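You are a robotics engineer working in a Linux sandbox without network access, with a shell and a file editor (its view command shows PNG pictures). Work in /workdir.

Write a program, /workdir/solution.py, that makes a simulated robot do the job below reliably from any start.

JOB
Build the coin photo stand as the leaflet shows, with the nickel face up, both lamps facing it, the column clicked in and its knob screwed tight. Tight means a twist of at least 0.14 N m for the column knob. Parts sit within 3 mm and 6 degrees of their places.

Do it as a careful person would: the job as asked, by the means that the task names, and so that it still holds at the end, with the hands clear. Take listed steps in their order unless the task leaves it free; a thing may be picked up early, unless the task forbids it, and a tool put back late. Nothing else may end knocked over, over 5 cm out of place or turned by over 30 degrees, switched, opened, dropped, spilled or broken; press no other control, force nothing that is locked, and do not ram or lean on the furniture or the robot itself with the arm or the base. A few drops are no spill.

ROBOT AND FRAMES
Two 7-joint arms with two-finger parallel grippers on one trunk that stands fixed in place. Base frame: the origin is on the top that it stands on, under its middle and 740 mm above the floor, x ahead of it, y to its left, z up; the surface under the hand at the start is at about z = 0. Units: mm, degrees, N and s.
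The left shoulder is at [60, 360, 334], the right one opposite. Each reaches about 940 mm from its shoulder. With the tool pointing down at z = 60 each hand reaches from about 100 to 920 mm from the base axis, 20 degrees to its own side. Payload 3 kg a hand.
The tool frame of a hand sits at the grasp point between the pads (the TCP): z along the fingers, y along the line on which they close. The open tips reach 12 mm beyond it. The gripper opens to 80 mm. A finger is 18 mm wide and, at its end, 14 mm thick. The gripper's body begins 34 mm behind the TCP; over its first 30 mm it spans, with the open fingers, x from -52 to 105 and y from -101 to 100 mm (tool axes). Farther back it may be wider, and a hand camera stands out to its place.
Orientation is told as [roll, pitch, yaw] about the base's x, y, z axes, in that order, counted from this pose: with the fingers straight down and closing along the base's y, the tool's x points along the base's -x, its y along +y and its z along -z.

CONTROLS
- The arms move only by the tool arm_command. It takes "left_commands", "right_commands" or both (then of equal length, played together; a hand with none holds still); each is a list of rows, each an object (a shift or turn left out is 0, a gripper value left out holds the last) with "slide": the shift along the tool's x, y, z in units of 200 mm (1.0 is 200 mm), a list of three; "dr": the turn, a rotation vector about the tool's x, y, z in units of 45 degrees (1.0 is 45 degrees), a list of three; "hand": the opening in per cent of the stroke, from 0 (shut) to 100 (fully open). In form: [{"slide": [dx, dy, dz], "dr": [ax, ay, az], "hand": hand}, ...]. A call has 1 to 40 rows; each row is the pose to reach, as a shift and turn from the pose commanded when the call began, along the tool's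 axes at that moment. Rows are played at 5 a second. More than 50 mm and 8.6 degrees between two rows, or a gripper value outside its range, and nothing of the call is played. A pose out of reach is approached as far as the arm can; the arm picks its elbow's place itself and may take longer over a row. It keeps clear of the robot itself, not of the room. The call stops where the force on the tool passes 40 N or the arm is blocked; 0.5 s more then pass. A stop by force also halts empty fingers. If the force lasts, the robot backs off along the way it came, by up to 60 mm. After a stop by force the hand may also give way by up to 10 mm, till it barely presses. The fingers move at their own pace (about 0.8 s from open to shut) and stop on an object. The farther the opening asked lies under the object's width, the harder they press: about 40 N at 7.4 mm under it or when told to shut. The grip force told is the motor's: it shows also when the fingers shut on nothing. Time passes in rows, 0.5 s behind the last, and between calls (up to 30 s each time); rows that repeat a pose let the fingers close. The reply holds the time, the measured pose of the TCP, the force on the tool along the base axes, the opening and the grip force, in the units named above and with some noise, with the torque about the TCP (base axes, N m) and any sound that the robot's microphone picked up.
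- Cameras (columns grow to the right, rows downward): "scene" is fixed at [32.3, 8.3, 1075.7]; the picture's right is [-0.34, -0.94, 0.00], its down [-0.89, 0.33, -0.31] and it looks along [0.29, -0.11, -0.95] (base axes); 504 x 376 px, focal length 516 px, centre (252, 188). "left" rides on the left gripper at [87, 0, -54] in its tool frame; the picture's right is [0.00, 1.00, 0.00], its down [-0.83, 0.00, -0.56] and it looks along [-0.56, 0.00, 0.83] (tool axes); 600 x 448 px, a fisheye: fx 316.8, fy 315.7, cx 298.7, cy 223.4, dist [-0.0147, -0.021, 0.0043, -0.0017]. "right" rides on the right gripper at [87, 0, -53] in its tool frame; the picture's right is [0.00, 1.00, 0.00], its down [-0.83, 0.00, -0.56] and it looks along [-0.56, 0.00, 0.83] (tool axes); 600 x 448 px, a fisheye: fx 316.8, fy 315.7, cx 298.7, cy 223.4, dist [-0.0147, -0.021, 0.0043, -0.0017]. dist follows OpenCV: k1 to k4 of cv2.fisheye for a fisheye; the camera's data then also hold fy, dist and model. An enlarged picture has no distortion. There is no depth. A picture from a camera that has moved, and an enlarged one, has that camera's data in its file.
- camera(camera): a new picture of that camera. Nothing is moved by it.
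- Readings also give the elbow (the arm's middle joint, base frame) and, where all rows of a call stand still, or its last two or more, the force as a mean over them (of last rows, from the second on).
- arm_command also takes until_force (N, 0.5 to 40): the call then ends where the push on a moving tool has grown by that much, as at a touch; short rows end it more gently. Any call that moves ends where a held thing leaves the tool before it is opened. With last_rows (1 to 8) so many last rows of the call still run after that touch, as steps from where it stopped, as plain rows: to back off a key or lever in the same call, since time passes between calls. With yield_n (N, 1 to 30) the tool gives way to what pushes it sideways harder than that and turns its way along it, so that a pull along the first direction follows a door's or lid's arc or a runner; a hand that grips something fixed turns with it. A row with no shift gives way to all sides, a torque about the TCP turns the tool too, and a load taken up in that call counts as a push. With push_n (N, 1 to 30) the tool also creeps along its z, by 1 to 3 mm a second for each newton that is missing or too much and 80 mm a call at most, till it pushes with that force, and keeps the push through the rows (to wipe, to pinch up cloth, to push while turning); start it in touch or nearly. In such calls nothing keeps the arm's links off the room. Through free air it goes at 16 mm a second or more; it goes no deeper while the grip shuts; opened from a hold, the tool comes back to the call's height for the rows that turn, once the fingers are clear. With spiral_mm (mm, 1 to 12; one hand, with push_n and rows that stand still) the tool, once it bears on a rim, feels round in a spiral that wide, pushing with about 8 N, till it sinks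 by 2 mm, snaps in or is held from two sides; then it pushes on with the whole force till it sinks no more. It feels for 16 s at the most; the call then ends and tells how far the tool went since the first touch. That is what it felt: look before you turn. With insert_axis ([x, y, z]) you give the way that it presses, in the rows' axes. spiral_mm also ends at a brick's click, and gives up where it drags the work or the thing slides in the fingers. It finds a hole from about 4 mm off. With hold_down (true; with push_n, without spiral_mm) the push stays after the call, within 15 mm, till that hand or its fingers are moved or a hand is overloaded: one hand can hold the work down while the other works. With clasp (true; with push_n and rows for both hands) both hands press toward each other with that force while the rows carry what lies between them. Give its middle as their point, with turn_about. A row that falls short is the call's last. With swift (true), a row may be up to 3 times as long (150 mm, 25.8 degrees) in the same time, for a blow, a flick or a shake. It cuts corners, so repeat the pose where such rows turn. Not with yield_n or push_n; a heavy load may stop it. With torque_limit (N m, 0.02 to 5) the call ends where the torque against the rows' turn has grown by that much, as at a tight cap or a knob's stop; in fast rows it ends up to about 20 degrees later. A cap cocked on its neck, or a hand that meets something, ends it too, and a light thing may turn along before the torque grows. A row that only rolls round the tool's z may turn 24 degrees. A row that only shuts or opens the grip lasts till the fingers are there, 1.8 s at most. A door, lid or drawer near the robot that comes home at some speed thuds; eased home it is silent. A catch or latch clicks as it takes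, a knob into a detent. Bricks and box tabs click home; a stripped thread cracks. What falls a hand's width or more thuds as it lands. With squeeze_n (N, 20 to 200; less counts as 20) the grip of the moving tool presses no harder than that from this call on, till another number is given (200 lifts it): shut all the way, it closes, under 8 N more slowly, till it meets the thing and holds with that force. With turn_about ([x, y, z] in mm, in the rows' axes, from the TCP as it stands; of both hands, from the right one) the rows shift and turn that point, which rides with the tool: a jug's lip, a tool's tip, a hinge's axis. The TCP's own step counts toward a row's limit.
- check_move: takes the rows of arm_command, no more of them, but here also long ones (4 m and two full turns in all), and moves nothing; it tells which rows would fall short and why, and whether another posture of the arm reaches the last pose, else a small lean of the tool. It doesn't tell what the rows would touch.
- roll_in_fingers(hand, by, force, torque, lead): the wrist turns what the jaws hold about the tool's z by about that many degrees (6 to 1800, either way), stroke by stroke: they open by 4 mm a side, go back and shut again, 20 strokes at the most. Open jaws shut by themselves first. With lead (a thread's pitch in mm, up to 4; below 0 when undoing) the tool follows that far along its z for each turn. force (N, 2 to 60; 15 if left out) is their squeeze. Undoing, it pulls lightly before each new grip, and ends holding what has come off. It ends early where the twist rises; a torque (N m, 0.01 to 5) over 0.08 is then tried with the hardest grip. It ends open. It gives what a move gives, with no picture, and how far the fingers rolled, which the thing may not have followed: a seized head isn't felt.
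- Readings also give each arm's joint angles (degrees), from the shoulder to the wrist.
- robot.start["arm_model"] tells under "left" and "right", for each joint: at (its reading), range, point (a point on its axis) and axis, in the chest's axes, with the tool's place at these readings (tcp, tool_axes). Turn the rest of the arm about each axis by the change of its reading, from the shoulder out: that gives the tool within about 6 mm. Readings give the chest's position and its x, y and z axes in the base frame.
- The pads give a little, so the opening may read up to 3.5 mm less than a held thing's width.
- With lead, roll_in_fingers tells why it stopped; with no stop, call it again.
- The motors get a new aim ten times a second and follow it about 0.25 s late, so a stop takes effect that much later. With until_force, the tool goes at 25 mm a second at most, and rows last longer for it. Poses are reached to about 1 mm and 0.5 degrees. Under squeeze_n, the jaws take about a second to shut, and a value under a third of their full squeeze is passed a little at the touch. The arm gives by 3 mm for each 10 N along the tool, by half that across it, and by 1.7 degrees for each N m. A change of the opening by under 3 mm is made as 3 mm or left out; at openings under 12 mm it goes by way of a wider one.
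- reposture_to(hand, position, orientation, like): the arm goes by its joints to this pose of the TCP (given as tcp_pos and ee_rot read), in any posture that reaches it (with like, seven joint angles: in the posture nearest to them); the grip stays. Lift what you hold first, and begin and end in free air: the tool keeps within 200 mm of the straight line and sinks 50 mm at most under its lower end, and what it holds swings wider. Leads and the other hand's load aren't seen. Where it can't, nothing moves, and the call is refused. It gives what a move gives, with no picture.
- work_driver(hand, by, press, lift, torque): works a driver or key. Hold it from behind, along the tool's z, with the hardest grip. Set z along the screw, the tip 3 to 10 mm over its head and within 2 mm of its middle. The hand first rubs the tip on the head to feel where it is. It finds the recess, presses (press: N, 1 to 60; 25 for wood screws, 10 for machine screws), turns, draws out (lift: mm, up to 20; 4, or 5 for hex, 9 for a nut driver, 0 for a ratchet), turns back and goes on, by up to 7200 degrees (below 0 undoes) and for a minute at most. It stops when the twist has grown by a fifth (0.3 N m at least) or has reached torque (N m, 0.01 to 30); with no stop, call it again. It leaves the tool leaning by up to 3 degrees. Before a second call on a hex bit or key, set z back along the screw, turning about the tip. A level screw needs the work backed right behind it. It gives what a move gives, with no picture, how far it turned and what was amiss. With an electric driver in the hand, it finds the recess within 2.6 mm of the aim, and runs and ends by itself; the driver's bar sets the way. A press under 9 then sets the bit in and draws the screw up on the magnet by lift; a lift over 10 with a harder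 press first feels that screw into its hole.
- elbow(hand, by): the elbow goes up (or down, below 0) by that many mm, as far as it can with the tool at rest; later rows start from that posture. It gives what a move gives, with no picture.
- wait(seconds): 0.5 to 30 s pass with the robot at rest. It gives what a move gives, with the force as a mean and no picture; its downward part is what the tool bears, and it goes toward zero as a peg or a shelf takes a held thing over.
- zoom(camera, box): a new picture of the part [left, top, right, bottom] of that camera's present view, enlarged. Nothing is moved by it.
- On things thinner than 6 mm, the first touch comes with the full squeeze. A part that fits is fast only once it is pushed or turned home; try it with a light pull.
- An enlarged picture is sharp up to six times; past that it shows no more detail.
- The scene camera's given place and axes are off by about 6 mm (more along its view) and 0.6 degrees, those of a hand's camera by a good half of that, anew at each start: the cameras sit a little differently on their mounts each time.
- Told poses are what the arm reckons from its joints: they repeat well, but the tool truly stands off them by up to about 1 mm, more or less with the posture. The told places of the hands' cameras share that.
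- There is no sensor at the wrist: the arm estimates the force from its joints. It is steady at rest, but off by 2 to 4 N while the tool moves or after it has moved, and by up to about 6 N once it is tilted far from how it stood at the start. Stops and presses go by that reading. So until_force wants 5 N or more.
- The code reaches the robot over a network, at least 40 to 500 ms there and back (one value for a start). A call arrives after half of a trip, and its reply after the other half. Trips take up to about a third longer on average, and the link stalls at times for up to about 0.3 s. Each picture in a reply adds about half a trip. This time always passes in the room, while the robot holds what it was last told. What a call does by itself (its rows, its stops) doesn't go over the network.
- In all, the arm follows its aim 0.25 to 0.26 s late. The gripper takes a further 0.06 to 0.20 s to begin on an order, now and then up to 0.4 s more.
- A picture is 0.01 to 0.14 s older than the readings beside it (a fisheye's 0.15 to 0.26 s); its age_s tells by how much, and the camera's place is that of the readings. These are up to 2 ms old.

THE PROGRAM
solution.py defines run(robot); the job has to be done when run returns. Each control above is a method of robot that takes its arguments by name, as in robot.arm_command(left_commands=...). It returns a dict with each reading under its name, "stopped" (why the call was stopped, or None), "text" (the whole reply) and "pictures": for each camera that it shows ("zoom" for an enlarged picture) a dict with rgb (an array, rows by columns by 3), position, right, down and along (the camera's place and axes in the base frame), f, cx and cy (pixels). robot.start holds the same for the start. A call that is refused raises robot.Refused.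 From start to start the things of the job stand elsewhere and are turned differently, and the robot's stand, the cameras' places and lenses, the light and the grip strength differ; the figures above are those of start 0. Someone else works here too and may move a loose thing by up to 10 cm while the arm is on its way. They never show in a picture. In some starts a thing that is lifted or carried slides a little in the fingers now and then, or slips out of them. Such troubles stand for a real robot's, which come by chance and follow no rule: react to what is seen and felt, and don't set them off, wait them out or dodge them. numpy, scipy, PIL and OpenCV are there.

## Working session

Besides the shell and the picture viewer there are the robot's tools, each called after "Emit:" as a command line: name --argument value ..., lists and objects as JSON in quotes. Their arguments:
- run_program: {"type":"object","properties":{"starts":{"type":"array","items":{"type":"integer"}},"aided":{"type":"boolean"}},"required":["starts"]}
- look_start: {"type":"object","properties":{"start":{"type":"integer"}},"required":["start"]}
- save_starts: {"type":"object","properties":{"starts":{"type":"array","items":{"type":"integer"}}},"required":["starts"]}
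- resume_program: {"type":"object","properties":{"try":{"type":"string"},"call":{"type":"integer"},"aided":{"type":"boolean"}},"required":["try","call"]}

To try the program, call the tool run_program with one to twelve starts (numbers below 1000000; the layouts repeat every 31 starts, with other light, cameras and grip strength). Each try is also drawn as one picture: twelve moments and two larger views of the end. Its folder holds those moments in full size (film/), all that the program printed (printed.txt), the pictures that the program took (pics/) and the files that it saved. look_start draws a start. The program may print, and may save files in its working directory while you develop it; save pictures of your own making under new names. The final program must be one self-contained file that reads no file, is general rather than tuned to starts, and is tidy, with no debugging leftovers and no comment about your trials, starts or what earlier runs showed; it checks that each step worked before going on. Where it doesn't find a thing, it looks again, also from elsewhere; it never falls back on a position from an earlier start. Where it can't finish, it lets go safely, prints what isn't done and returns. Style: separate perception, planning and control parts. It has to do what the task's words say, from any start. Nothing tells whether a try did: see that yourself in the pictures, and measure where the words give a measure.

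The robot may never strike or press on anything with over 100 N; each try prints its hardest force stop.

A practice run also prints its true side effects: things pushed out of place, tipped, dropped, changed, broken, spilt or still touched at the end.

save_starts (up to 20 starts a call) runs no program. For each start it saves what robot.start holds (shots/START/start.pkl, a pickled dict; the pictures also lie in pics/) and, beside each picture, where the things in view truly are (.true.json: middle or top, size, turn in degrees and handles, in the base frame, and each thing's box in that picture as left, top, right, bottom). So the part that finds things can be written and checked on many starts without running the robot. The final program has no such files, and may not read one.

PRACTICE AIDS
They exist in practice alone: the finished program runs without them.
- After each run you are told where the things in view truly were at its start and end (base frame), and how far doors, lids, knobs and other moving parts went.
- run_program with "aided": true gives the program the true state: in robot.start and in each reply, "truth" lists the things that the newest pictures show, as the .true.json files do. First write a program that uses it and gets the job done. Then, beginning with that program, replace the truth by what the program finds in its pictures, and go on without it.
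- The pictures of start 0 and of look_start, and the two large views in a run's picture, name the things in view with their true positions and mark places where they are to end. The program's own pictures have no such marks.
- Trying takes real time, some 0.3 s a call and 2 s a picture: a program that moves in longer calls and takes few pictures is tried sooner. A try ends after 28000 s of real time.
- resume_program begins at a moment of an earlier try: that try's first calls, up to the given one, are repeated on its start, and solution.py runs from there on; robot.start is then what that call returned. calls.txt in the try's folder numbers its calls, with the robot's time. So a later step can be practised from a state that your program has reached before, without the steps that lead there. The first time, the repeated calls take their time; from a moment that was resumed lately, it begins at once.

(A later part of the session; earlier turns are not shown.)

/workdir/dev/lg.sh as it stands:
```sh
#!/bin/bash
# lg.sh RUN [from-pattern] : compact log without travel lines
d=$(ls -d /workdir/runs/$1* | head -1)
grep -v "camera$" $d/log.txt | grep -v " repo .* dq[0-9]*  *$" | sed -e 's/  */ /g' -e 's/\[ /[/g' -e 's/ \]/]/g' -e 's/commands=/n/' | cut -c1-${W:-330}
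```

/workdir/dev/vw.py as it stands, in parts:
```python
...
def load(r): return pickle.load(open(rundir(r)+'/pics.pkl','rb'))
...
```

```bash
cd /workdir && W=250 dev/lg.sh 016_start3 | grep -E "#|push_n|roll|STOP|REFUSED|heard" | uniq | sed 's/head pan, tilt: [^]]*]//' | awk '/== column 0/{f=1} f' | head -150
```

```text
 # == column 0
 # inspect 0.74 [0.34 -0.13 0.17]
 # plan left 2.82 tilts 0.0 0.01 seat
 # inspect 0.43 [-2.25 15.21 -1.64]
 # SETBACK the column is not where it was
 # == column 1
 # found column 0.82 [405.59 -354.8 77.85] [-0. -0. 1.]
 # inspect 0.77 [0.3 0.86 1.58]
 # plan left 2.78 tilts 0.0 0.01 seat
 # inspect 0.45 [11.8 -1.59 -4.7]
 # SETBACK the column is not where it was
 # == column 2
 # found column 0.83 [405.32 -354.91 77.94] [0. -0. 1.]
 # inspect 0.74 [0.59 1.26 1.48]
 # plan left 2.75 tilts 0.01 0.01 seat
 # inspect 0.65 [-0.84 -1.3 -7.92]
 # SETBACK the column is not where it was
 # == column 3
 # found column 0.83 [405.69 -354.81 77.99] [-0. -0. 1.]
 # inspect 0.77 [0.48 1.14 1.42]
 # plan left 4.07 tilts 15.01 14.99 seat
 # inspect 0.72 [-0.5 0.12 -0.17]
 # held 0.6 [-0.02 0.14 0.91 0.16 -0.37 -0.09]
 # base 0.74 [-0.24 0.41 0.67 0.03 0.02 -0.25]
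 # held 0.63 [-0.64 -0.03 0.6 0.02 0.36 -0.04]
 # base 0.71 [0.1 -0.06 -0.18 0.02 -0.01 0.01]
 # miss [-0.45 0.09 -0.]
403 t567 arm_ l n7 il_force=11 [234.8 -159.2 122.7] [-0. -15. -86.] w 20.0 g 33.4 F [-0.5 -0.5 0.1] M [-0.05 -0.16 0.02] STOP 
 # down [0.4 0.03 -0.65 -0.05 0.18 -0.06]
 # gap [0.4 0.03 -0.65 -0.05 0.18 -0.06]
405 t570 arm_ l n8 push_n=30 [235.1 -160. 121.5] [0. -15. -86.] w 20.0 g 32.7 F [-4.2 7.1 29.9] M [0.14 -0.1 0.03] heard: snap
 # seated 0.65 [-0.27 -0.22 -1.18 0.05 0.3 0.15]
 # == spacer 0
 # inspect 0.77 [-0.48 -0.7 0.02]
 # plan right 9.98 tilts 30.0 30.05 seat
 # inspect 0.79 [0.46 0.11 0.04]
 # held 0.74 [-1.35 0.36 1.63 0.15 -0.03 0.25]
 # base 0.6 [0.71 0.75 -0.09 -0.03 -0.02 0.06]
 # held 0.73 [-0.26 -0.36 -0.29 -0.02 0. 0.07]
 # base 0.66 [-0.32 -0.16 0.06 0.01 0.01 0.02]
 # miss [-0.19 0.4 -0.]
450 t633 arm_ r n23 il_force=11 [236.6 -158.8 120.5] [0. 30. 4.] w 31.1 g 33.3 F [-0.5 -0.3 3.2] M [-0.09 0.05 0.29] STOP 
 # down [0.63 -0.03 -2.29 -0.11 0.03 0.05]
 # gap [0.63 -0.03 -2.29 -0.11 0.03 0.05]
 # seated 0.66 [0.32 0.05 -1.96 -0.18 0.07 0.16]
 # == camera arm 0
 # inspect 0.81 [0.02 -0.13 0.24]
 # plan left 2.32 tilts 0.02 0.03 seat
 # inspect 0.81 [0.28 -0.46 -0.19]
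 # held 0.78 [-0.35 0.26 0.54 -0.08 -0.2 0.]
 # base 0.65 [-0.65 -1.01 -0.26 -0.05 0. -0.15]
 # held 0.78 [0.36 -0.1 0.32 0.1 -0.02 0.06]
 # base 0.76 [0.13 0.06 -0.04 0.01 0.02 0.03]
 # miss [0.05 -0.1 -0.]
495 t692 arm_ l n4 il_force=11 [252.9 -158.7 129.] [0. 0. -177.] w 44.0 g 32.9 F [-0.5 -1.6 0.9] M [0.12 -0.08 0.07] STOP 
 # down [0.42 0.3 -1.11 -0.06 0.16 0.23]
 # gap [0.42 0.3 -1.11 -0.06 0.16 0.23]
 # seated 0.82 [0.14 1.23 -2.72 2.97 -0.05 0.04]
 # == knob 0
507 reposture_to REFUSED it found no way there; nothing moved {'position': [249.0, -524.0, 159.0], 'orientation': [-0.0, -12.0, 120.0], 'like': [18.0, -75.0, -78.0, 168.0, -64.0, 83.0, -116.0]}
509 reposture_to REFUSED it found no way there; nothing moved {'position': [268.0, -517.0, 102.0], 'orientation': [0.0, 12.0, -30.0], 'like': [32.0, -68.0, -91.0, 166.0, -76.0, 77.0, 44.0]}
510 reposture_to REFUSED it found no way there; nothing moved {'position': [253.0, -532.0, 102.0], 'orientation': [0.0, 12.0, -60.0], 'like': [23.0, -64.0, -91.0, 167.0, -73.0, 70.0, 64.0]}
511 reposture_to REFUSED it found no way there; nothing moved {'position': [274.0, -496.0, 102.0], 'orientation': [-0.0, 12.0, -0.0], 'like': [34.0, -42.0, -82.0, 170.0, -66.0, 56.0, 16.0]}
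 # inspect 0.67 [-0.4 -0.23 0.29]
 # plan right 12.27 tilts 45.0 45.0 [350. 300. 0.]
 # inspect 0.58 [-0.43 -0.43 -0.06]
 # held 0.76 [-0.84 -0.16 0.48 0.02 -0.06 0.02]
 # miss [-0.47 0.26 -0.]
544 t771 arm_ r n5 il_force=9 [357.1 296.7 22.1] [-0. 45. -30.] w 32.6 g 33.1 F [-1. -0.7 0.4] M [-0.09 0.05 0.09] STOP 
 # down [0.81 -0.06 -1.2 -0.1 0.14 0.03]
 # == knob 1
 # inspect 0.72 [0.37 -0.87 0.04]
 # plan left 7.02 tilts 0.0 0.02 seat
 # inspect 0.76 [1.44 -0.12 -0.1]
573 reposture_to REFUSED it found no way there; nothing moved {'position': [376.0, -116.0, 199.0], 'orientation': [-20.0, -22.0, -61.0], 'like': [31.0, 11.0, 25.0, 132.0, 44.0, 25.0, -49.0]}
 # held 0.76 [0.03 -0.31 -0.12 0.16 -0.58 0.]
 # base 0.64 [-0.1 -0.03 0.22 0.01 -0.02 0.01]
 # held 0.74 [-0.25 0.07 0.12 0.08 0.03 0.]
 # base 0.67 [-0.01 0.13 0.02 -0. -0. 0.03]
 # miss [0.18 0.03 -0.]
587 t833 arm_ l n9 il_force=9 [234.8 -159.1 155.6] [0. 1. -176.] w 33.2 g 32.5 F [1. -1.1 0.3] M [0. -0.05 0.] STOP 
 # down [0.07 -0.2 5.9 0.06 -0.06 0.22]
 # gap [0.07 -0.2 5.9 0.06 -0.06 0.22]
589 t900 roll l by=1800 force=20 torque=0.22 lead=1.0 [234. -159.6 153.6] [-0. -0. 63.] w 51.4 g 0.0 F [-0.2 -0.9 0.2] M [-0.06 -0.15 -0.04] fingers rolled: 1020.0 strokes: 7
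590 t962 roll l by=1800 force=20 torque=0.22 lead=1.0 [234.6 -159.4 151.6] [-0. 0. 63.] w 51.2 g 0.0 F [-0.3 -1. -0.6] M [-0.01 -0.21 -0.08] fingers rolled: 900.0 strokes: 6
591 t998 roll l by=1800 force=20 torque=0.22 lead=1.0 [234.3 -159.6 151.1] [0. -0. -128.] w 51.5 g 0.0 F [-0.3 -1.8 -1.5] M [0.1 -0.15 -0.09] STOP fingers rolled: 235.0 strokes: 4 stopped: the twist at the wrist rose to the torque asked for
 # seated 0.72 [0.04 -0.46 0.51 -0.1 0.09 0.]
 # == macro camera 0
 # inspect 0.75 [0.62 -0.68 -0.1]
 # plan right 10.71 tilts 9.99 74.99 seat
 # inspect 0.76 [0.2 0.16 -0.28]
 # held 0.74 [-0.52 -0.31 0.57 -0.11 0.06 0.42]
 # base 0.0 [0. -0. 0.06 0.01 0. -0.]
 # SETBACK the base is not where it was
 # == macro camera 1
 # held 0.73 [-0.29 -0.11 -0.13 -0. -1.53 0.06]
 # miss [-0.26 0.43 -0.]
638 t1069 arm_ r n5 il_force=9 [537. -429.7 20.7] [-0. 11. 2.] w 39.2 g 33.1 F [-0.9 0.1 2.9] M [-0.04 -0.02 0.17] STOP 
 # down [1.13 -0.22 -0.55 -0.02 -0.18 -0.07]
 # found base 0.45 [289.47 -155.68 19.23] [0. 0. 1.]
 # inspect 0.68 [-1.54 -0.85 0.31]
 # plan right 10.71 tilts 10.0 75.01 seat
 # inspect 0.77 [-0.06 0.7 -0.28]
 # held 0.74 [-0.07 0.07 0.98 -0.03 -0.01 0.1]
 # base 0.0 [-0. 0. 0.77 -0.01 -0.01 -0.]
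 # SETBACK the base is not where it was
 # == macro camera 2
 # held 0.73 [-0.51 -0.24 -0.75 -0.01 -1.46 0.04]
 # miss [0.06 0.21 -0.]
694 t1160 arm_ r n6 il_force=9 [535.7 -429.8 20.5] [0. 12. 1.] w 39.2 g 32.8 F [-2.2 -0.4 2.2] M [-0.01 0.1 -0.05] STOP 
 # down [0.3 -0.21 0.01 -0.05 0.13 0.01]
 # found base 0.44 [289.35 -155.54 19.38] [0. 0. 1.]
 # inspect 0.68 [-1.77 -0.31 0.34]
 # plan right 10.71 tilts 10.0 75.03 seat
 # inspect 0.77 [0.28 0.19 -0.4]
 # held 0.75 [-0.35 0.33 0.81 -0.02 -0.11 0.07]
 # base 0.0 [-0. 0. 0.62 -0.03 -0.01 -0.]
 # SETBACK the base is not where it was
 # == macro camera 3
 # held 0.74 [-0.62 -0.42 -0.85 -0.01 -1.59 0.06]
 # miss [-0.13 0.96 -0.]
750 t1250 arm_ r n6 il_force=9 [533.8 -429.4 20.6] [-0. 12. 1.] w 39.2 g 32.4 F [-1.1 -0.8 2.2] M [0.01 0.07 0.07] STOP 
 # down [0.86 0.34 -0.06 0. -0.1 -0.09]
 # found base 0.44 [289.54 -155.43 19.41] [0. 0. 1.]
 # inspect 0.68 [-1.87 -0.03 0.21]
 # plan right 10.71 tilts 9.99 75.01 seat
 # inspect 0.76 [0.42 0.05 -0.36]
 # held 0.76 [-0.17 0.74 0.87 0.01 -0.07 -0.04]
 # base 0.0 [-0. 0. 0.59 -0.01 -0.01 0.]
 # SETBACK the base is not where it was
 # == macro camera 4
 # held 0.72 [-0.4 -0.57 -0.44 0. -0.65 -0.01]
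 # miss [-0.18 0.43 -0.]
806 t1343 arm_ r n5 il_force=9 [532. -430.2 20.6] [-0. 11. 1.] w 39.2 g 32.9 F [-1.1 -1.2 1.1] M [0.14 -0.07 0.06] STOP 
 # down [0.86 -0.46 0.26 0.05 -0.02 -0.01]
 # found base 0.44 [289.42 -155.5 19.27] [0. -0. 1.]
 # inspect 0.68 [-0.87 -0.56 0.03]
 # plan right 10.71 tilts 9.97 75.01 seat
 # inspect 0.77 [-0.05 0.22 -0.18]
 # held 0.76 [0.75 -0.23 0.64 -0.15 -0.16 0.57]
 # base 0.0 [0. 0. 0.73 -0.01 0.01 -0.]
 # SETBACK the base is not where it was
 # == macro camera 5
 # held 0.72 [0.29 -0.07 -0.06 0.03 -1.29 -0.06]
 # miss [1.18 0.19 -0.]
861 t1431 arm_ r n6 il_force=9 [531.4 -430.9 20.3] [-0. 11. 2.] w 39.2 g 33.4 F [-1.4 0.4 1.1] M [0.09 -0.14 0.19] STOP 
 # down [0.86 -0.21 0.11 0.16 0.05 -0.18]
 # found base 0.44 [289.52 -155.7 19.32] [0. 0. 1.]
 # inspect 0.69 [-0.83 -0.78 0.28]
 # plan right 10.45 tilts 24.58 60.01 seat
```

```bash
cd /workdir && W=250 dev/lg.sh 016_start3 | uniq | sed 's/head pan, tilt: [^]]*]//' | awk '/== macro camera 5/{f=1} f' | tail -n +12 | head -90 | cut -c1-230
```

```text
 # found base 0.44 [289.52 -155.7 19.32] [0. 0. 1.]
 # inspect 0.69 [-0.83 -0.78 0.28]
 # plan right 10.45 tilts 24.58 60.01 seat
885 t1477 arm_ r n1 [518.5 -435.9 132.7] [-0. -12. 150.] w 53.2 g 0.1 F [-0.8 -0.2 1.5] M [-0.12 0.05 0.24] 
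 # inspect 0.72 [0.58 0.06 -0.48]
890 t1481 arm_ r n3 [531.9 -430.5 50.4] [-0. -25. -179.] w 53.2 g 0.1 F [-1. -0.3 0.9] M [0.09 -0.13 0.11] 
891 t1483 arm_ r n5 il_force=10 [532.7 -430.3 25.3] [-0. -25. -179.] w 53.2 g 0.1 F [-1.4 -0.1 0.9] M [0.13 -0.04 0.3] 
892 t1485 arm_ r n4 queeze_n=40.0 [532.6 -430.3 25.2] [-0. -25. -179.] w 38.8 g 32.8 F [-1.4 0.1 1.] M [0.1 -0.03 0.3] 
893 t1487 arm_ r n6 [532.1 -430.1 55.2] [-0. -25. -179.] w 38.8 g 33.1 F [-0.6 0.2 0.] M [-0.09 0.1 0.27] 
894 t1488 arm_ r n2 [532.5 -431.4 85.4] [-0. -25. -179.] w 38.8 g 32.3 F [-0.6 0.6 -0.3] M [-0.17 0.03 0.05] 
899 t1499 repo r [300.3 -165.3 177.7] [-9. 71. -5.] w 38.9 g 32.9 F [-1.4 -0.6 10.9] M [0.06 -0.22 -0.03] dq4 STOP heard: pop stops so far: 1, the hardest at 46 N stopped (right hand): the force on the tool passed its limit at 46 
 # SETBACK the arm met something
 # == macro camera 6
901 t1503 arm_ r n5 [299.4 -165.5 196.4] [-8. 71. -5.] w 38.9 g 33.3 F [-1.7 -0.5 -0.9] M [0.07 0.19 0.06] stops so far: 1, the hardest at 46 N
902 t1504 repo r [300.2 -166. 407.2] [-8. 71. -5.] w 38.9 g 32.9 F [-1.7 -0.5 0.6] M [0.33 -0.03 0.06] dq1 stops so far: 1, the hardest at 46 N
903 t1507 repo r [388.2 -232.3 351.9] [51. 24. 69.] w 38.9 g 32.6 F [-2.2 1.4 0.5] M [-0.29 -0.21 0.27] dq10 stops so far: 1, the hardest at 46 N
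904 t1509 repo r [469.1 -329.8 314.7] [34. -20. 111.] w 38.9 g 32.9 F [-3.2 -1. 1.1] M [-0.07 -0.29 0.08] dq21 stops so far: 1, the hardest at 46 N
905 t1512 repo r [529. -448.8 296.7] [0. -24. 180.] w 38.9 g 33.1 F [-0.7 0.5 0.] M [-0.24 -0.05 0.28] dq7 stops so far: 1, the hardest at 46 N
906 t1513 repo r [528.8 -449. 86.9] [0. -24. 180.] w 38.9 g 32.8 F [-0.8 0.3 1.] M [0.06 0.08 0.25] dq1 stops so far: 1, the hardest at 46 N
 # held 0.5 [-2.11 0.3 1.46 0.03 -6.48 0.05]
911 t1519 arm_ r n12 [524. -430.5 29.9] [-0. -18. -179.] w 38.9 g 33.4 F [-0.4 -0.6 0.8] M [0.02 0.09 0.16] stops so far: 1, the hardest at 46 N
 # miss [5.38 0.21 -0.]
912 t1521 arm_ r n6 il_force=9 [528.7 -430.4 24.] [-0. -18. -179.] w 38.8 g 33.1 F [-0.9 -0.7 1.3] M [-0.01 -0.1 -0.01] STOP stops so far: 1, the hardest at 46 N
 # down [-1.12 0.24 -1.42 -0.11 -0.08 -0.09]
914 t1523 arm_ r n1 [527.9 -430.4 23.1] [0. -18. -179.] w 52.8 g 0.0 F [-1.1 -0.6 1.1] M [-0.06 -0.15 -0.06] stops so far: 1, the hardest at 46 N
915 t1525 arm_ r n5 [528.2 -430.1 48.2] [0. -18. -179.] w 52.8 g 0.0 F [-1.7 0. 0.8] M [-0.17 -0.12 0.09] stops so far: 1, the hardest at 46 N
916 t1526 arm_ r n1 [527.7 -430.5 77.7] [-0. -18. -179.] w 52.8 g 0.0 F [-1.9 0. 1.6] M [-0.05 -0.07 -0.07] stops so far: 1, the hardest at 46 N
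917 t1528 arm_ r n8 [528.1 -430.6 117.8] [-0. -18. -179.] w 52.8 g 0.1 F [-0.2 -0.3 0.2] M [0. 0.07 0.03] stops so far: 1, the hardest at 46 N
918 t1533 repo r [517.6 -437.4 132.] [0. -12. 150.] w 52.8 g 0.1 F [-1.2 0.7 -0.3] M [-0.16 -0.09 0.04] dq3 stops so far: 1, the hardest at 46 N
 # inspect 0.46 [2.83 0.46 0.13]
 # plan right 11.01 tilts 21.49 60.01 seat
922 t1538 arm_ r n1 [517.7 -437.3 132.] [0. -12. 150.] w 52.8 g 0.0 F [-1.1 0.8 -0.4] M [-0.16 -0.09 0.05] stops so far: 1, the hardest at 46 N
923 t1541 repo r [469.5 -446.7 394.] [0. -0. 74.] w 52.8 g 0.1 F [-0.2 -0.1 -0.9] M [0.08 0.06 -0.03] dq1 stops so far: 1, the hardest at 46 N
924 t1544 repo r [539.2 -437.1 112.] [-0. 23. 3.] w 52.8 g 0.1 F [-2.7 0. 1.5] M [0.06 -0.19 0.03] dq1 stops so far: 1, the hardest at 46 N
 # inspect 0.41 [5.67 1.06 -2.67]
928 t1549 arm_ r n12 [536.1 -429.6 52.9] [-0. 9. 2.] w 52.8 g 0.0 F [-1.1 1.4 1.] M [-0.38 -0.09 0.17] stops so far: 1, the hardest at 46 N
929 t1550 arm_ r n5 il_force=10 [536.7 -429.4 27.7] [-0. 9. 2.] w 52.8 g 0.0 F [-0.3 1.2 1.7] M [0.04 0.18 0.36] stops so far: 1, the hardest at 46 N
930 t1552 arm_ r n4 queeze_n=40.0 [536.7 -429.4 27.8] [-0. 9. 2.] w 38.7 g 32.6 F [-0.4 1.1 1.8] M [0.06 0.19 0.36] stops so far: 1, the hardest at 46 N
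931 t1554 arm_ r n7 [536.1 -429.3 57.9] [-0. 9. 2.] w 38.7 g 32.9 F [-1.7 -0.1 -1.5] M [0.06 -0.04 0.05] stops so far: 1, the hardest at 46 N
932 t1555 arm_ r n2 [536.3 -429.5 88.] [-0. 9. 2.] w 38.7 g 32.8 F [-1. -0.1 -1.] M [-0.14 0.01 0.03] stops so far: 1, the hardest at 46 N
933 t1556 repo r [536.6 -430. 147.5] [-0. 9. 2.] w 38.7 g 32.7 F [-1.5 0.7 -0.6] M [0. -0.11 0.16] dq0 stops so far: 1, the hardest at 46 N
934 t1559 repo r [478.4 -359.8 394.6] [0. 0. 88.] w 38.7 g 33.1 F [-2.2 0.9 -2.2] M [-0.11 -0.27 0.1] dq0 stops so far: 1, the hardest at 46 N
935 t1561 repo r [410.9 -250.1 206.6] [29. -28. 128.] w 38.7 g 33.3 F [-1.1 -1.3 -0.2] M [0.01 0.25 0.24] dq1 stops so far: 1, the hardest at 46 N
936 t1563 repo r [290.8 -190.5 105.4] [23. -73. 159.] w 38.8 g 32.7 F [-0.5 -0.4 2.5] M [-0.12 -0.06 -0.03] dq4 STOP stops so far: 2, the hardest at 87 N stopped (right hand): the force on the tool passed its limit at 87 N (the re
 # SETBACK the arm met something
 # == macro camera 7
938 t1566 arm_ r n4 [287.6 -191.2 121.8] [27. -72. 156.] w 38.8 g 33.4 F [-1.8 0.9 -14.3] M [-0.35 0.06 -0.08] stops so far: 2, the hardest at 87 N
939 t1568 repo r [287.9 -191.4 252.6] [27. -72. 156.] w 38.8 g 33.2 F [-1.4 -0.8 -1.3] M [-0.07 0.2 0.31] dq1 stops so far: 2, the hardest at 87 N
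940 t1570 repo r [399.7 -306.8 208.3] [43. -2. 84.] w 38.8 g 32.9 F [-3.3 0.7 0.3] M [-0.21 -0.18 0.22] dq8 stops so far: 2, the hardest at 87 N
941 t1573 repo r [483. -465.8 224.2] [0. 13. -1.] w 38.8 g 33.6 F [-1.3 0.4 0.4] M [-0.13 0.01 0.02] dq5 stops so far: 2, the hardest at 87 N
942 t1575 repo r [487.4 -465.6 30.5] [0. 13. -1.] w 38.8 g 33.4 F [-1.4 0.2 1.4] M [-0.06 0.11 0.19] dq2 STOP stops so far: 3, the hardest at 87 N stopped (right hand): the force on the tool passed its limit at 58 N (the readings 
 # SETBACK the arm met something
 # == macro camera 8
944 t1578 arm_ r n5 [487.6 -465.7 50.4] [0. 13. -1.] w 38.8 g 33.1 F [-1.5 0.2 -0.7] M [-0.11 -0.01 0.] stops so far: 3, the hardest at 87 N
945 t1579 repo r [484.8 -466.3 29.2] [0. 13. -1.] w 39.0 g 32.6 F [-1.5 0.3 0.1] M [-0.06 0.02 0.21] dq3 STOP stops so far: 4, the hardest at 87 N stopped (right hand): the force on the tool passed its limit at 41 N (the readings 
 # SETBACK the arm met something
 # == macro camera 9
947 t1583 arm_ r n5 [485.5 -466.2 49.7] [0. 13. -1.] w 39.0 g 32.7 F [-2.2 -0.5 -0.9] M [0.19 -0.04 0.08] stops so far: 4, the hardest at 87 N
948 t1584 repo r [485.2 -466.6 24.7] [0. 12. -1.] w 38.9 g 32.8 F [-6.8 1. 28.1] M [0.04 -0.32 0.07] dq2 stops so far: 4, the hardest at 87 N
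 # held 0.29 [13.04 -0.72 6.75 0.05 0.06 -0.08]
953 t1589 arm_ r n11 [523. -429.9 23.3] [-0. 9. 2.] w 38.9 g 32.9 F [-4.8 -1.7 16.4] M [-0.25 -0.35 0.04] stops so far: 4, the hardest at 87 N
 # miss [14.38 0.77 0.]
954 t1591 arm_ r n8 il_force=9 [530.7 -428.6 23.1] [-0. 9. 2.] w 39.2 g 32.6 F [-1.2 0.4 3.4] M [0.02 0.04 0.04] STOP stops so far: 4, the hardest at 87 N
 # down [1.9 0.49 -6.59 -0.05 0.15 -0.12]
956 t1593 arm_ r n1 [530.8 -428.5 22.8] [-0. 9. 2.] w 53.2 g 0.0 F [-0.1 0.3 1.] M [0.02 0.12 0.04] stops so far: 4, the hardest at 87 N
957 t1594 arm_ r n5 [530.6 -428.4 47.6] [-0. 9. 2.] w 53.2 g 0.1 F [-0.6 -2. -0.3] M [0.2 0.21 0.08] stops so far: 4, the hardest at 87 N
958 t1596 arm_ r n1 [530.8 -428.2 77.7] [-0. 9. 2.] w 53.2 g 0.1 F [-1. -0.6 0.6] M [-0.02 0.04 0.14] stops so far: 4, the hardest at 87 N
959 t1598 arm_ r n8 [530.3 -428.1 117.] [-0. 9. 2.] w 53.2 g 0.1 F [-1.7 -0.1 0.5] M [-0.18 -0.21 0.26] stops so far: 4, the hardest at 87 N
960 t1603 repo r [505.3 -430.4 189.8] [0. -12. -0.] w 53.2 g 0.2 F [-1.1 0.7 -0.8] M [-0.17 -0.11 -0.01] dq1 stops so far: 4, the hardest at 87 N
961 t1604 repo r [505.7 -430. 129.7] [0. -12. -0.] w 53.2 g 0.0 F [-1.2 0. 1.9] M [-0.09 0.03 0.21] dq1 stops so far: 4, the hardest at 87 N
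 # inspect 0.63 [-3.76 0.29 4.98]
 # plan right 10.81 tilts 14.78 60.01 seat
965 t1610 arm_ r n1 [505.6 -430. 129.9] [0. -12. -0.] w 53.2 g 0.1 F [-1.2 0. 2.] M [-0.1 0.03 0.21] stops so far: 4, the hardest at 87 N
966 t1611 repo r [616.3 -472.3 242.5] [-6. -31. 1.] w 53.2 g 0.1 F [-1.2 1.4 -0.3] M [-0.04 -0.05 -0.07] dq10 stops so far: 4, the hardest at 87 N
967 t1612 repo r [688.8 -509.5 384.4] [-16. -51. 7.] w 53.2 g 0.0 F [-0.4 1.3 0.2] M [-0.28 0.06 -0.01] dq5 stops so far: 4, the hardest at 87 N
968 t1614 repo r [643.4 -468.9 207.7] [-6. -17. 2.] w 53.2 g 0.1 F [-0.7 -0.7 -0.5] M [0.07 0.05 0.18] dq2 stops so far: 4, the hardest at 87 N
969 t1615 repo r [533.7 -433.5 87.1] [-0. 18. 2.] w 53.2 g 0.1 F [-1.4 -0.7 1.] M [0.29 0.04 0.27] dq0 stops so far: 4, the hardest at 87 N
 # inspect 0.62 [-5.19 -1.85 11.89]
 # SETBACK the macro camera is not where it was
973 t1619 arm_ r n8 [533.8 -433.6 127.1] [-0. 18. 2.] w 53.2 g 0.1 F [-1.3 0.8 -1.1] M [-0.19 0.14 0.08] stops so far: 4, the hardest at 87 N
974 t1622 repo r [482.1 -534.1 338.4] [2. 3. -19.] w 53.2 g 0.1 F [-0.5 0.1 0.3] M [0.02 -0.02 0.04] dq0 stops so far: 4, the hardest at 87 N
975 t1624 repo r [346.3 -583. 474.3] [17. -7. -35.] w 53.2 g 0.0 F [-1.9 -0.6 0.5] M [0.15 0.21 0.2] dq1 stops so far: 4, the hardest at 87 N
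976 t1627 repo r [366.9 -360.1 641.8] [-0. 0. 45.] w 53.2 g 0.1 F [-0.1 0.8 0.2] M [-0.03 0.07 0.15] dq1 stops so far: 4, the hardest at 87 N
 # real time 1840.64 cpu 202.13
```

```bash
cd /workdir && cat src/f_kin.py; sed -n '895,899p;935,936p;941,942p' runs/016_start3/calls.txt | cut -c1-400
```

```text
# ======================================================================================
# Planning: the arms' kinematics
# ======================================================================================

SIDES = {"left": 1, "right": -1}
JOINT_AXES = (2, 1, 2, 1, 2, 1, 2)
LINKS = np.array([(0, 0, 0), (0, 0, 0), (0, 0, 316), (82.5, 0, 0), (-82.5, 0, 384), (0, 0, 0), (-88, 0, 0)])
TOOL_LENGTH = 207.0
JOINT_LOW = np.array([-164, -99, -164, 6, -164, -33, -209.0])
JOINT_HIGH = np.array([164, 99, 164, 174, 164, 179, 119.0])
PARKED = np.array([0, -35, 0, 105, 0, 110, -45.0])
READY = np.array([0, -25, 0, 135, 0, 70, -45.0])
CAMERA_MOUNT = shift(87, 0, -54) @ turn(Y, -34.2) @ turn(Z, 90)
# Balls that cover an arm: the joint that carries each, its centre there and its radius.
ARM_BALLS = ((2, (0, 0, -70), 62), (2, (0, 0, 0), 62), (3, (0, 55, 0), 68), (3, (0, -55, 0), 68),
             (3, (-82, 0, 70), 62), (3, (-82, 0, 160), 62), (3, (-82, 0, 240), 75),
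             (4, (0, 50, -80), 58), (4, (0, -50, -80), 58), (4, (0, 65, 0), 64), (4, (0, -65, 0), 64),
             (5, (-45, 0, 0), 70), (6, (0, 0, -5), 62))
BALL_RADII = np.array([radius for _, _, radius in ARM_BALLS], float)


def shoulder(side):
    return np.array([60, 360 * SIDES[side], 334.0])


def spins(axis, angles):
    """Rotations about a coordinate axis by angles in radians."""
    first, second = (axis + 1) % 3, (axis + 2) % 3
    matrices = np.zeros((len(angles), 3, 3))
    matrices[:, axis, axis] = 1
    matrices[:, first, first] = matrices[:, second, second] = np.cos(angles)
    matrices[:, second, first], matrices[:, first, second] = np.sin(angles), -np.sin(angles)
    return matrices


def forward(side, postures):
    """For each posture, the tool's pose and the centres of the balls that cover the arm."""
    angles = np.radians(np.atleast_2d(postures))
    angles[:, ::2] *= -SIDES[side]
    place, axes, frames = shoulder(side), np.eye(3), []
    for axis, link, angle in zip(JOINT_AXES, LINKS, angles.T):
        place, axes = place + axes @ link, axes @ spins(axis, angle)
        frames.append((place, axes))
    tools = np.tile(np.eye(4), (len(angles), 1, 1))
    tools[:, :3, :3], tools[:, :3, 3] = axes, place + TOOL_LENGTH * axes[:, :, 2]
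    return tools, np.stack([frames[joint][0] + frames[joint][1] @ centre for joint, centre, _ in ARM_BALLS], 1)


def postures_for(side, tool, last_joint=np.arange(-204, 116, 4.0)):
    """The postures that reach a tool pose, solved in closed form for each angle of the last joint."""
    mirror = np.array([1, -SIDES[side], 1])
    axes, place = tool[:3, :3] * mirror * mirror[:, None], (tool[:3, 3] - shoulder(side)) * mirror
    q7 = np.radians(last_joint)
    hand = axes @ spins(2, -q7)
    wrist = place - TOOL_LENGTH * axes[:, 2] - hand @ LINKS[6]
    upper, lower = LINKS[2] + LINKS[3], LINKS[4]
    found = []
    with np.errstate(invalid="ignore"):
        bend = (length(wrist) ** 2 - upper @ upper - lower @ lower) / (2 * length(upper) * length(lower))
        q4 = np.arccos(bend) + np.radians(angle_between(upper, lower))
        in_forearm, in_hand = upper @ spins(1, q4) + lower, np.einsum("nji,nj->ni", hand, wrist)
        swing = np.arccos(in_forearm[:, 2] / np.hypot(in_hand[:, 0], in_hand[:, 2]))
        for q6 in np.array([swing, -swing]) - np.arctan2(in_hand[:, 0], in_hand[:, 2]):
            in_wrist = np.einsum("nij,nj->ni", spins(1, q6), in_hand)
            q5 = np.arctan2(in_forearm[:, 1], in_forearm[:, 0]) - np.arctan2(in_wrist[:, 1], in_wrist[:, 0])
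            arm = hand @ spins(1, -q6) @ spins(2, -q5) @ spins(1, -q4)
            for sign in (1, -1):
                q1 = np.arctan2(sign * arm[:, 1, 2], sign * arm[:, 0, 2])
                q3 = np.arctan2(sign * arm[:, 2, 1], -sign * arm[:, 2, 0])
                angles = np.degrees([q1, sign * np.arccos(arm[:, 2, 2]), q3, q4, q5, q6])
                found.append(np.vstack([(angles + 180) % 360 - 180, last_joint]).T)
    found = np.concatenate(found)
    return found[np.all((found > JOINT_LOW + 4) & (found < JOINT_HIGH - 4), axis=1)]


def posture_near(side, tool, posture):
    """The posture for a tool pose that is nearest to a given one, or None."""
    found = postures_for(side, tool, posture[6] + np.arange(-40, 40.1, 1))
    return found[length(found - posture).argmin()] if len(found) else None


def strain(postures):
    """How unwelcome postures are: twisted, near the joints' stops or nearly stretched."""
    room = np.minimum(postures - JOINT_LOW, JOINT_HIGH - postures)
    return ((postures[:, 2] / 70) ** 2 + (postures[:, 4] / 120) ** 2 + (postures[:, 0] / 120) ** 2
            + (np.maximum(0, 22 - room) ** 2).sum(1) / 120 + np.maximum(0, 55 - postures[:, 3]) / 10)
895 1501.0 s wait
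896 1502.7 s arm_command
897 1504.4 s reposture_to
898 1506.9 s reposture_to
899 1509.4 s reposture_to
935 1570.5 s reposture_to
936 1573.0 s reposture_to
941 1580.9 s wait
942 1582.6 s arm_command
```

```bash
cd /workdir/dev && export OMP_NUM_THREADS=1 && cat > t3.py <<'E'
from vw import *
P=load('016_start3')
for e in P[::12]+P[-6:]:
    print(e[0],{k:'%.0e'%np.abs(p[:3,:3]@p[:3,:3].T-np.eye(3)).max() for k,p,s in e[5] if k in('base','macro camera')})
E
python t3.py | tail -22; cat ../src/d_detect.py
```

```text
213 {'base': '5e-13', 'macro camera': '9e-16'}
253 {'base': '1e-12', 'macro camera': '9e-16'}
292 {'base': '1e-11', 'macro camera': '9e-16'}
339 {'base': '4e-11', 'macro camera': '9e-16'}
377 {'base': '4e-11', 'macro camera': '9e-16'}
421 {'base': '4e-10', 'macro camera': '9e-16'}
468 {'base': '3e-09', 'macro camera': '9e-16'}
518 {'base': '3e-08', 'macro camera': '9e-16'}
579 {'base': '3e-08', 'macro camera': '9e-16'}
625 {'base': '3e-07', 'macro camera': '2e-06'}
680 {'macro camera': '1e-05', 'base': '7e-16'}
724 {'macro camera': '4e-05', 'base': '7e-16'}
779 {'macro camera': '4e-04', 'base': '1e-16'}
829 {'macro camera': '1e-03', 'base': '4e-16'}
883 {'macro camera': '1e-02', 'base': '7e-16'}
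951 {'macro camera': '2e-01', 'base': '7e-16'}
951 {'macro camera': '2e-01', 'base': '7e-16'}
952 {'macro camera': '2e-01', 'base': '7e-16'}
963 {'macro camera': '2e-01', 'base': '7e-16'}
964 {'macro camera': '2e-01', 'base': '7e-16'}
971 {'macro camera': '2e-01', 'base': '7e-16'}
972 {'macro camera': '2e-01', 'base': '7e-16'}


# ======================================================================================
# Perception: finding things
# ======================================================================================

FOUND = 0.42
WORK_AREA = (np.arange(100.0, 700.0, 4), np.arange(-680.0, 640.0, 4))


def resting(kind, rotation, place, floor):
    """The pose of a thing that rests on a floor, with its centre over a place."""
    centre = transform(rotation, kind.shape.centre)
    lowest = transform(rotation, kind.shape.vertices)[:, 2].min()
    return shift(place[0] - centre[0], place[1] - centre[1], floor - lowest) @ rotation


def thin_out(count, limit):
    return np.linspace(0, count - 1, min(count, limit)).astype(int)


def headings_of(directions):
    return np.rint(np.arctan2(directions[..., 1], directions[..., 0]) * HEADINGS / np.pi).astype(int) % HEADINGS


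def colour_seeds(kind, views, known, limit):
    """Places where the views agree on a patch of a thing's colours that no known thing explains."""
    colours = list({solid.colours[0] for solid in kind.shape.solids if solid.colours} - {WOOD})
    heights = ([z for z in (8.0, 20, 34, 48, 72) if z < 2 * kind.shape.radius] if kind.seats
               else [transform(kind.rests[0], kind.shape.centre)[2]])
    grid = np.stack(np.meshgrid(*WORK_AREA, heights, indexing="ij"), -1)
    explained = [ROBOT_FEET, *(thing for thing in known if thing.kind.seats or thing.kind is LEAFLET)]
    total = 0
    for view in views:
        clear = view.clear[..., 0] & ~ndimage.binary_dilation(view.covered(explained)[..., 0], iterations=3)
        patches = np.sqrt(view.colours[..., colours].sum(2))
        edges = view.edge_map(4).max(2) if kind.seats else clear
        layers = np.dstack([patches * clear, edges * clear, clear])
        total = total + view.sample(layers, view.project(grid), slice(None))
    patches, edges = (total[..., layer] / (total[..., 2] + 0.5) for layer in (0, 1))
    patches = patches ** 3 * edges
    for thing in known:
        near = patches > 0.02
        patches[near] *= thing.distance(grid[near]) > (5 if thing.kind is BASE else -1)
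    blur = np.sort(kind.shape.high - kind.shape.low)[1] / 9
    best = ndimage.gaussian_filter(patches, (blur, blur, 0)).max(2)
    peaks = (best == ndimage.maximum_filter(best, int(2 * blur) + 1)) & (best > 0.05 * best.max())
    return grid[:, :, 0][peaks][np.argsort(-best[peaks])[:limit]]


def match(thing, view, offsets, tolerance, blockers, limit):
    """How well a thing, moved by each offset, meets a view's edges and colours; and its share in view."""
    eye, centre = view.pose[:3, 3], thing.centre
    shifts = (view.project(centre + offsets) - view.project(centre))[:, None]
    points, tangents = thing.shape.edges(transform(inverse(thing.pose), eye))
    some = thin_out(len(points), limit)
    points, tangents = transform(thing.pose, points[some]), tangents[some] @ thing.pose[:3, :3].T
    seen = view.visible(points, blockers)
    if seen.sum() < 8:
        return np.zeros(len(offsets)), 0.0
    points, tangents = points[seen], tangents[seen]
    pixels = view.project(points)
    headings = headings_of(view.project(points + tangents) - pixels)
    reach = 2 ** round(np.log2(max(2, tolerance * view.focal[0] / length(centre - eye))))
    score = view.sample(view.edge_map(reach), pixels + shifts, headings).mean(1)
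    if thing.kind.paint is not None:
        skin, paint = thing.kind.paint
        some = thin_out(len(skin), 2 * limit)
        skin, paint = transform(thing.pose, skin[some]), paint[some]
        shown = view.visible(skin, (thing, *blockers))
        inside = view.sample(view.colours, view.project(skin[shown]) + shifts, slice(None))
        inside = (inside * paint[shown]).sum((1, 2)) / (shown.sum() + 1e-6)
        across = 1.6 * tolerance * unit(cross(points - eye, tangents))
        halo = np.concatenate([points + across, points - across])
        halo = halo[~thing.hides(2 * halo - eye, eye, 0)]
        outside = view.sample(view.colours, view.project(halo) + shifts, thing.shape.solids[0].colours[0])
        score = score * (0.15 + inside) * (1 - outside.sum(1) / (len(halo) + 1))
    return score, seen.mean()


def rate(thing, views, blockers, offsets=np.zeros((1, 3)), tolerance=2.5, limit=200):
    scores, shares = zip(*(match(thing, view, offsets, tolerance, blockers, limit) for view in views))
    return np.square(shares) @ np.array(scores) / (np.square(shares).sum() + 0.1)


def best_views(kind, place, views, count):
    """The wide views that show the most of a thing's surroundings, from nearest."""
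    around = place * (1, 1, 0) + 0.6 * kind.shape.radius * np.array([X, -X, Y, -Y, Z, 0 * Z])
    worth = {view: view.visible(around).mean() ** 2 / length(view.pose[:3, 3] - place)
             for view in views if view.distortion is not None}
    return [view for view in sorted(worth, key=worth.get, reverse=True)[:count] if worth[view]]


def slide(things, views, tolerance, steps):
    """Each thing with its score, shifted over the table to where it fits best."""
    offsets = tolerance * np.array([(x, y, 0) for x in range(-steps, steps + 1)
                                    for y in range(-steps, steps + 1)])
    scores = [rate(thing, views, (), offsets, tolerance, 50) for thing in things]
    return [(score.max(), thing.at(pose(offsets[score.argmax()]) @ thing.pose))
            for score, thing in zip(scores, things)]


def trials(kind, rest, seed, tolerance, floor):
    """A thing at a seed in all the headings that can be told apart."""
    upright = abs(rest[2, 2]) > 0.999
    reach = length(((kind.shape.vertices - kind.shape.centre) @ rest[:3, :3].T)[:, :2]).max()
    span = 360 / kind.symmetry if upright else 180 if kind.reversible and kind.symmetry > 1 else 360
    headings = [0] if upright and kind.round else spread(0, span, 150 * tolerance / reach)
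    return [Thing(kind, resting(kind, turn(Z, heading) @ rest, seed, floor)) for heading in headings]


def ranked(scored):
    return sorted(scored, key=lambda entry: -entry[0])


def search(kind, views, known, seeds, rests, count=1):
    """The things of a kind near these seeds that fit the views best, each with its score."""
    tolerance = np.clip(kind.shape.radius / 14, 3, 12)
    if kind is BASE:
        known = [other for other in known if other.seat is None]
    blockers = [other for other in known if other.shape.high[2] > 30]
    guesses, fitted, chosen = [], [], []
    for seed in seeds:
        near = best_views(kind, seed, views, 3)
        on_base = any(other.kind is BASE and other.distance(seed * (1, 1, 0) + 12 * Z) < 0 for other in known)
        floor = 0 if not kind.seats else BASE.shape.solids[0].z1 if on_base else BOARD_TOP / 2
        for rest in rests if near else ():
            guesses += ranked(slide(trials(kind, rest, seed, tolerance, floor), near, tolerance, 8))[:3]
    for _, thing in ranked(guesses)[:8 * count]:
        near = best_views(kind, thing.centre, views, 5)
        if not near:
            continue
        if tolerance > 5:
            turned = [thing.at(about(thing.centre, turn(Z, by)) @ thing.pose) for by in range(-8, 9, 2)]
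            thing = ranked(slide(turned, near, 4, round(tolerance / 2)))[0][1]
        lean, rise = (8, 4) if kind.seats else (0.1, 0.3)
        fit_pose(thing, near, (3, 1.8, 1), thing.pose, (20, 20, rise, lean, lean, 20), blockers)
        if not overlaps(thing, known):
            fitted.append((rate(thing, near, blockers)[0], thing))
    for score, thing in ranked(fitted):
        if len(chosen) < count and not overlaps(thing, [other for _, other in chosen]):
            chosen.append((score, thing))
    return chosen


def find(kind, views, known, count=1, hints=()):
    """The things of a kind that the views show, each with its score; fewer if some don't show."""
    if kind is COLUMN:
        seeds = [(thing.pose @ COLUMN_HOLDER)[:3, 3] for thing in known if thing.kind is CAMERA_BOARD]
        seeds += [hint + 45 * (x * X + y * Y) for hint in hints for x in range(-2, 3) for y in range(-2, 3)]
    elif kind is LEAFLET:       # its colour also fills the space behind it
        seeds = [seed - nearer * X for seed in colour_seeds(kind, views, known, 3) for nearer in (130, 50, 210)]
    else:
        seeds = [*hints, *colour_seeds(kind, views, known, 14)]
    usual = 8 if kind.round else 2 + count
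    found = []
    for some, rests in ((seeds[:usual], kind.rests), (seeds[usual:], kind.rests), (seeds, kind.rare_rests)):
        if len(found) < count:
            others = [*known, *(thing for _, thing in found)]
            found += [(score, thing) for score, thing in search(kind, views, others, some, rests, count)
                      if score > FOUND]
    return ranked(found)[:count]


def overlaps(thing, others):
    """Whether a good part of a thing lies inside others, or the other way round."""
    def buried(one, other):
        return np.mean(other.distance(transform(one.pose, one.shape.skin[0])) < 0) > 0.25
    return any(buried(thing, other) and other.kind.seats or other.distance(thing.centre) < -1.5
               or other.kind.seats and buried(other, thing) for other in others)


def find_wall(views):
    """Where the wall on the right meets the table."""
    line = np.stack(np.meshgrid(np.arange(180.0, 740, 8), np.arange(NEAREST_WALL + 20, -900, -3), [0]), -1)[:, :, 0]
    shown = count = 0
    for view in views:
        pixels = view.project(line)
        seen = view.sample(view.clear, pixels, 0)
        shown += (seen * view.sample(view.edge_map(4), pixels, headings_of(view.project(line + X) - pixels))).sum(1)
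        count += seen.sum(1)
    score = shown / (count + 10)
    return line[score.argmax(), 0, 1] + 10 if score.max() > 0.55 else NEAREST_WALL
```

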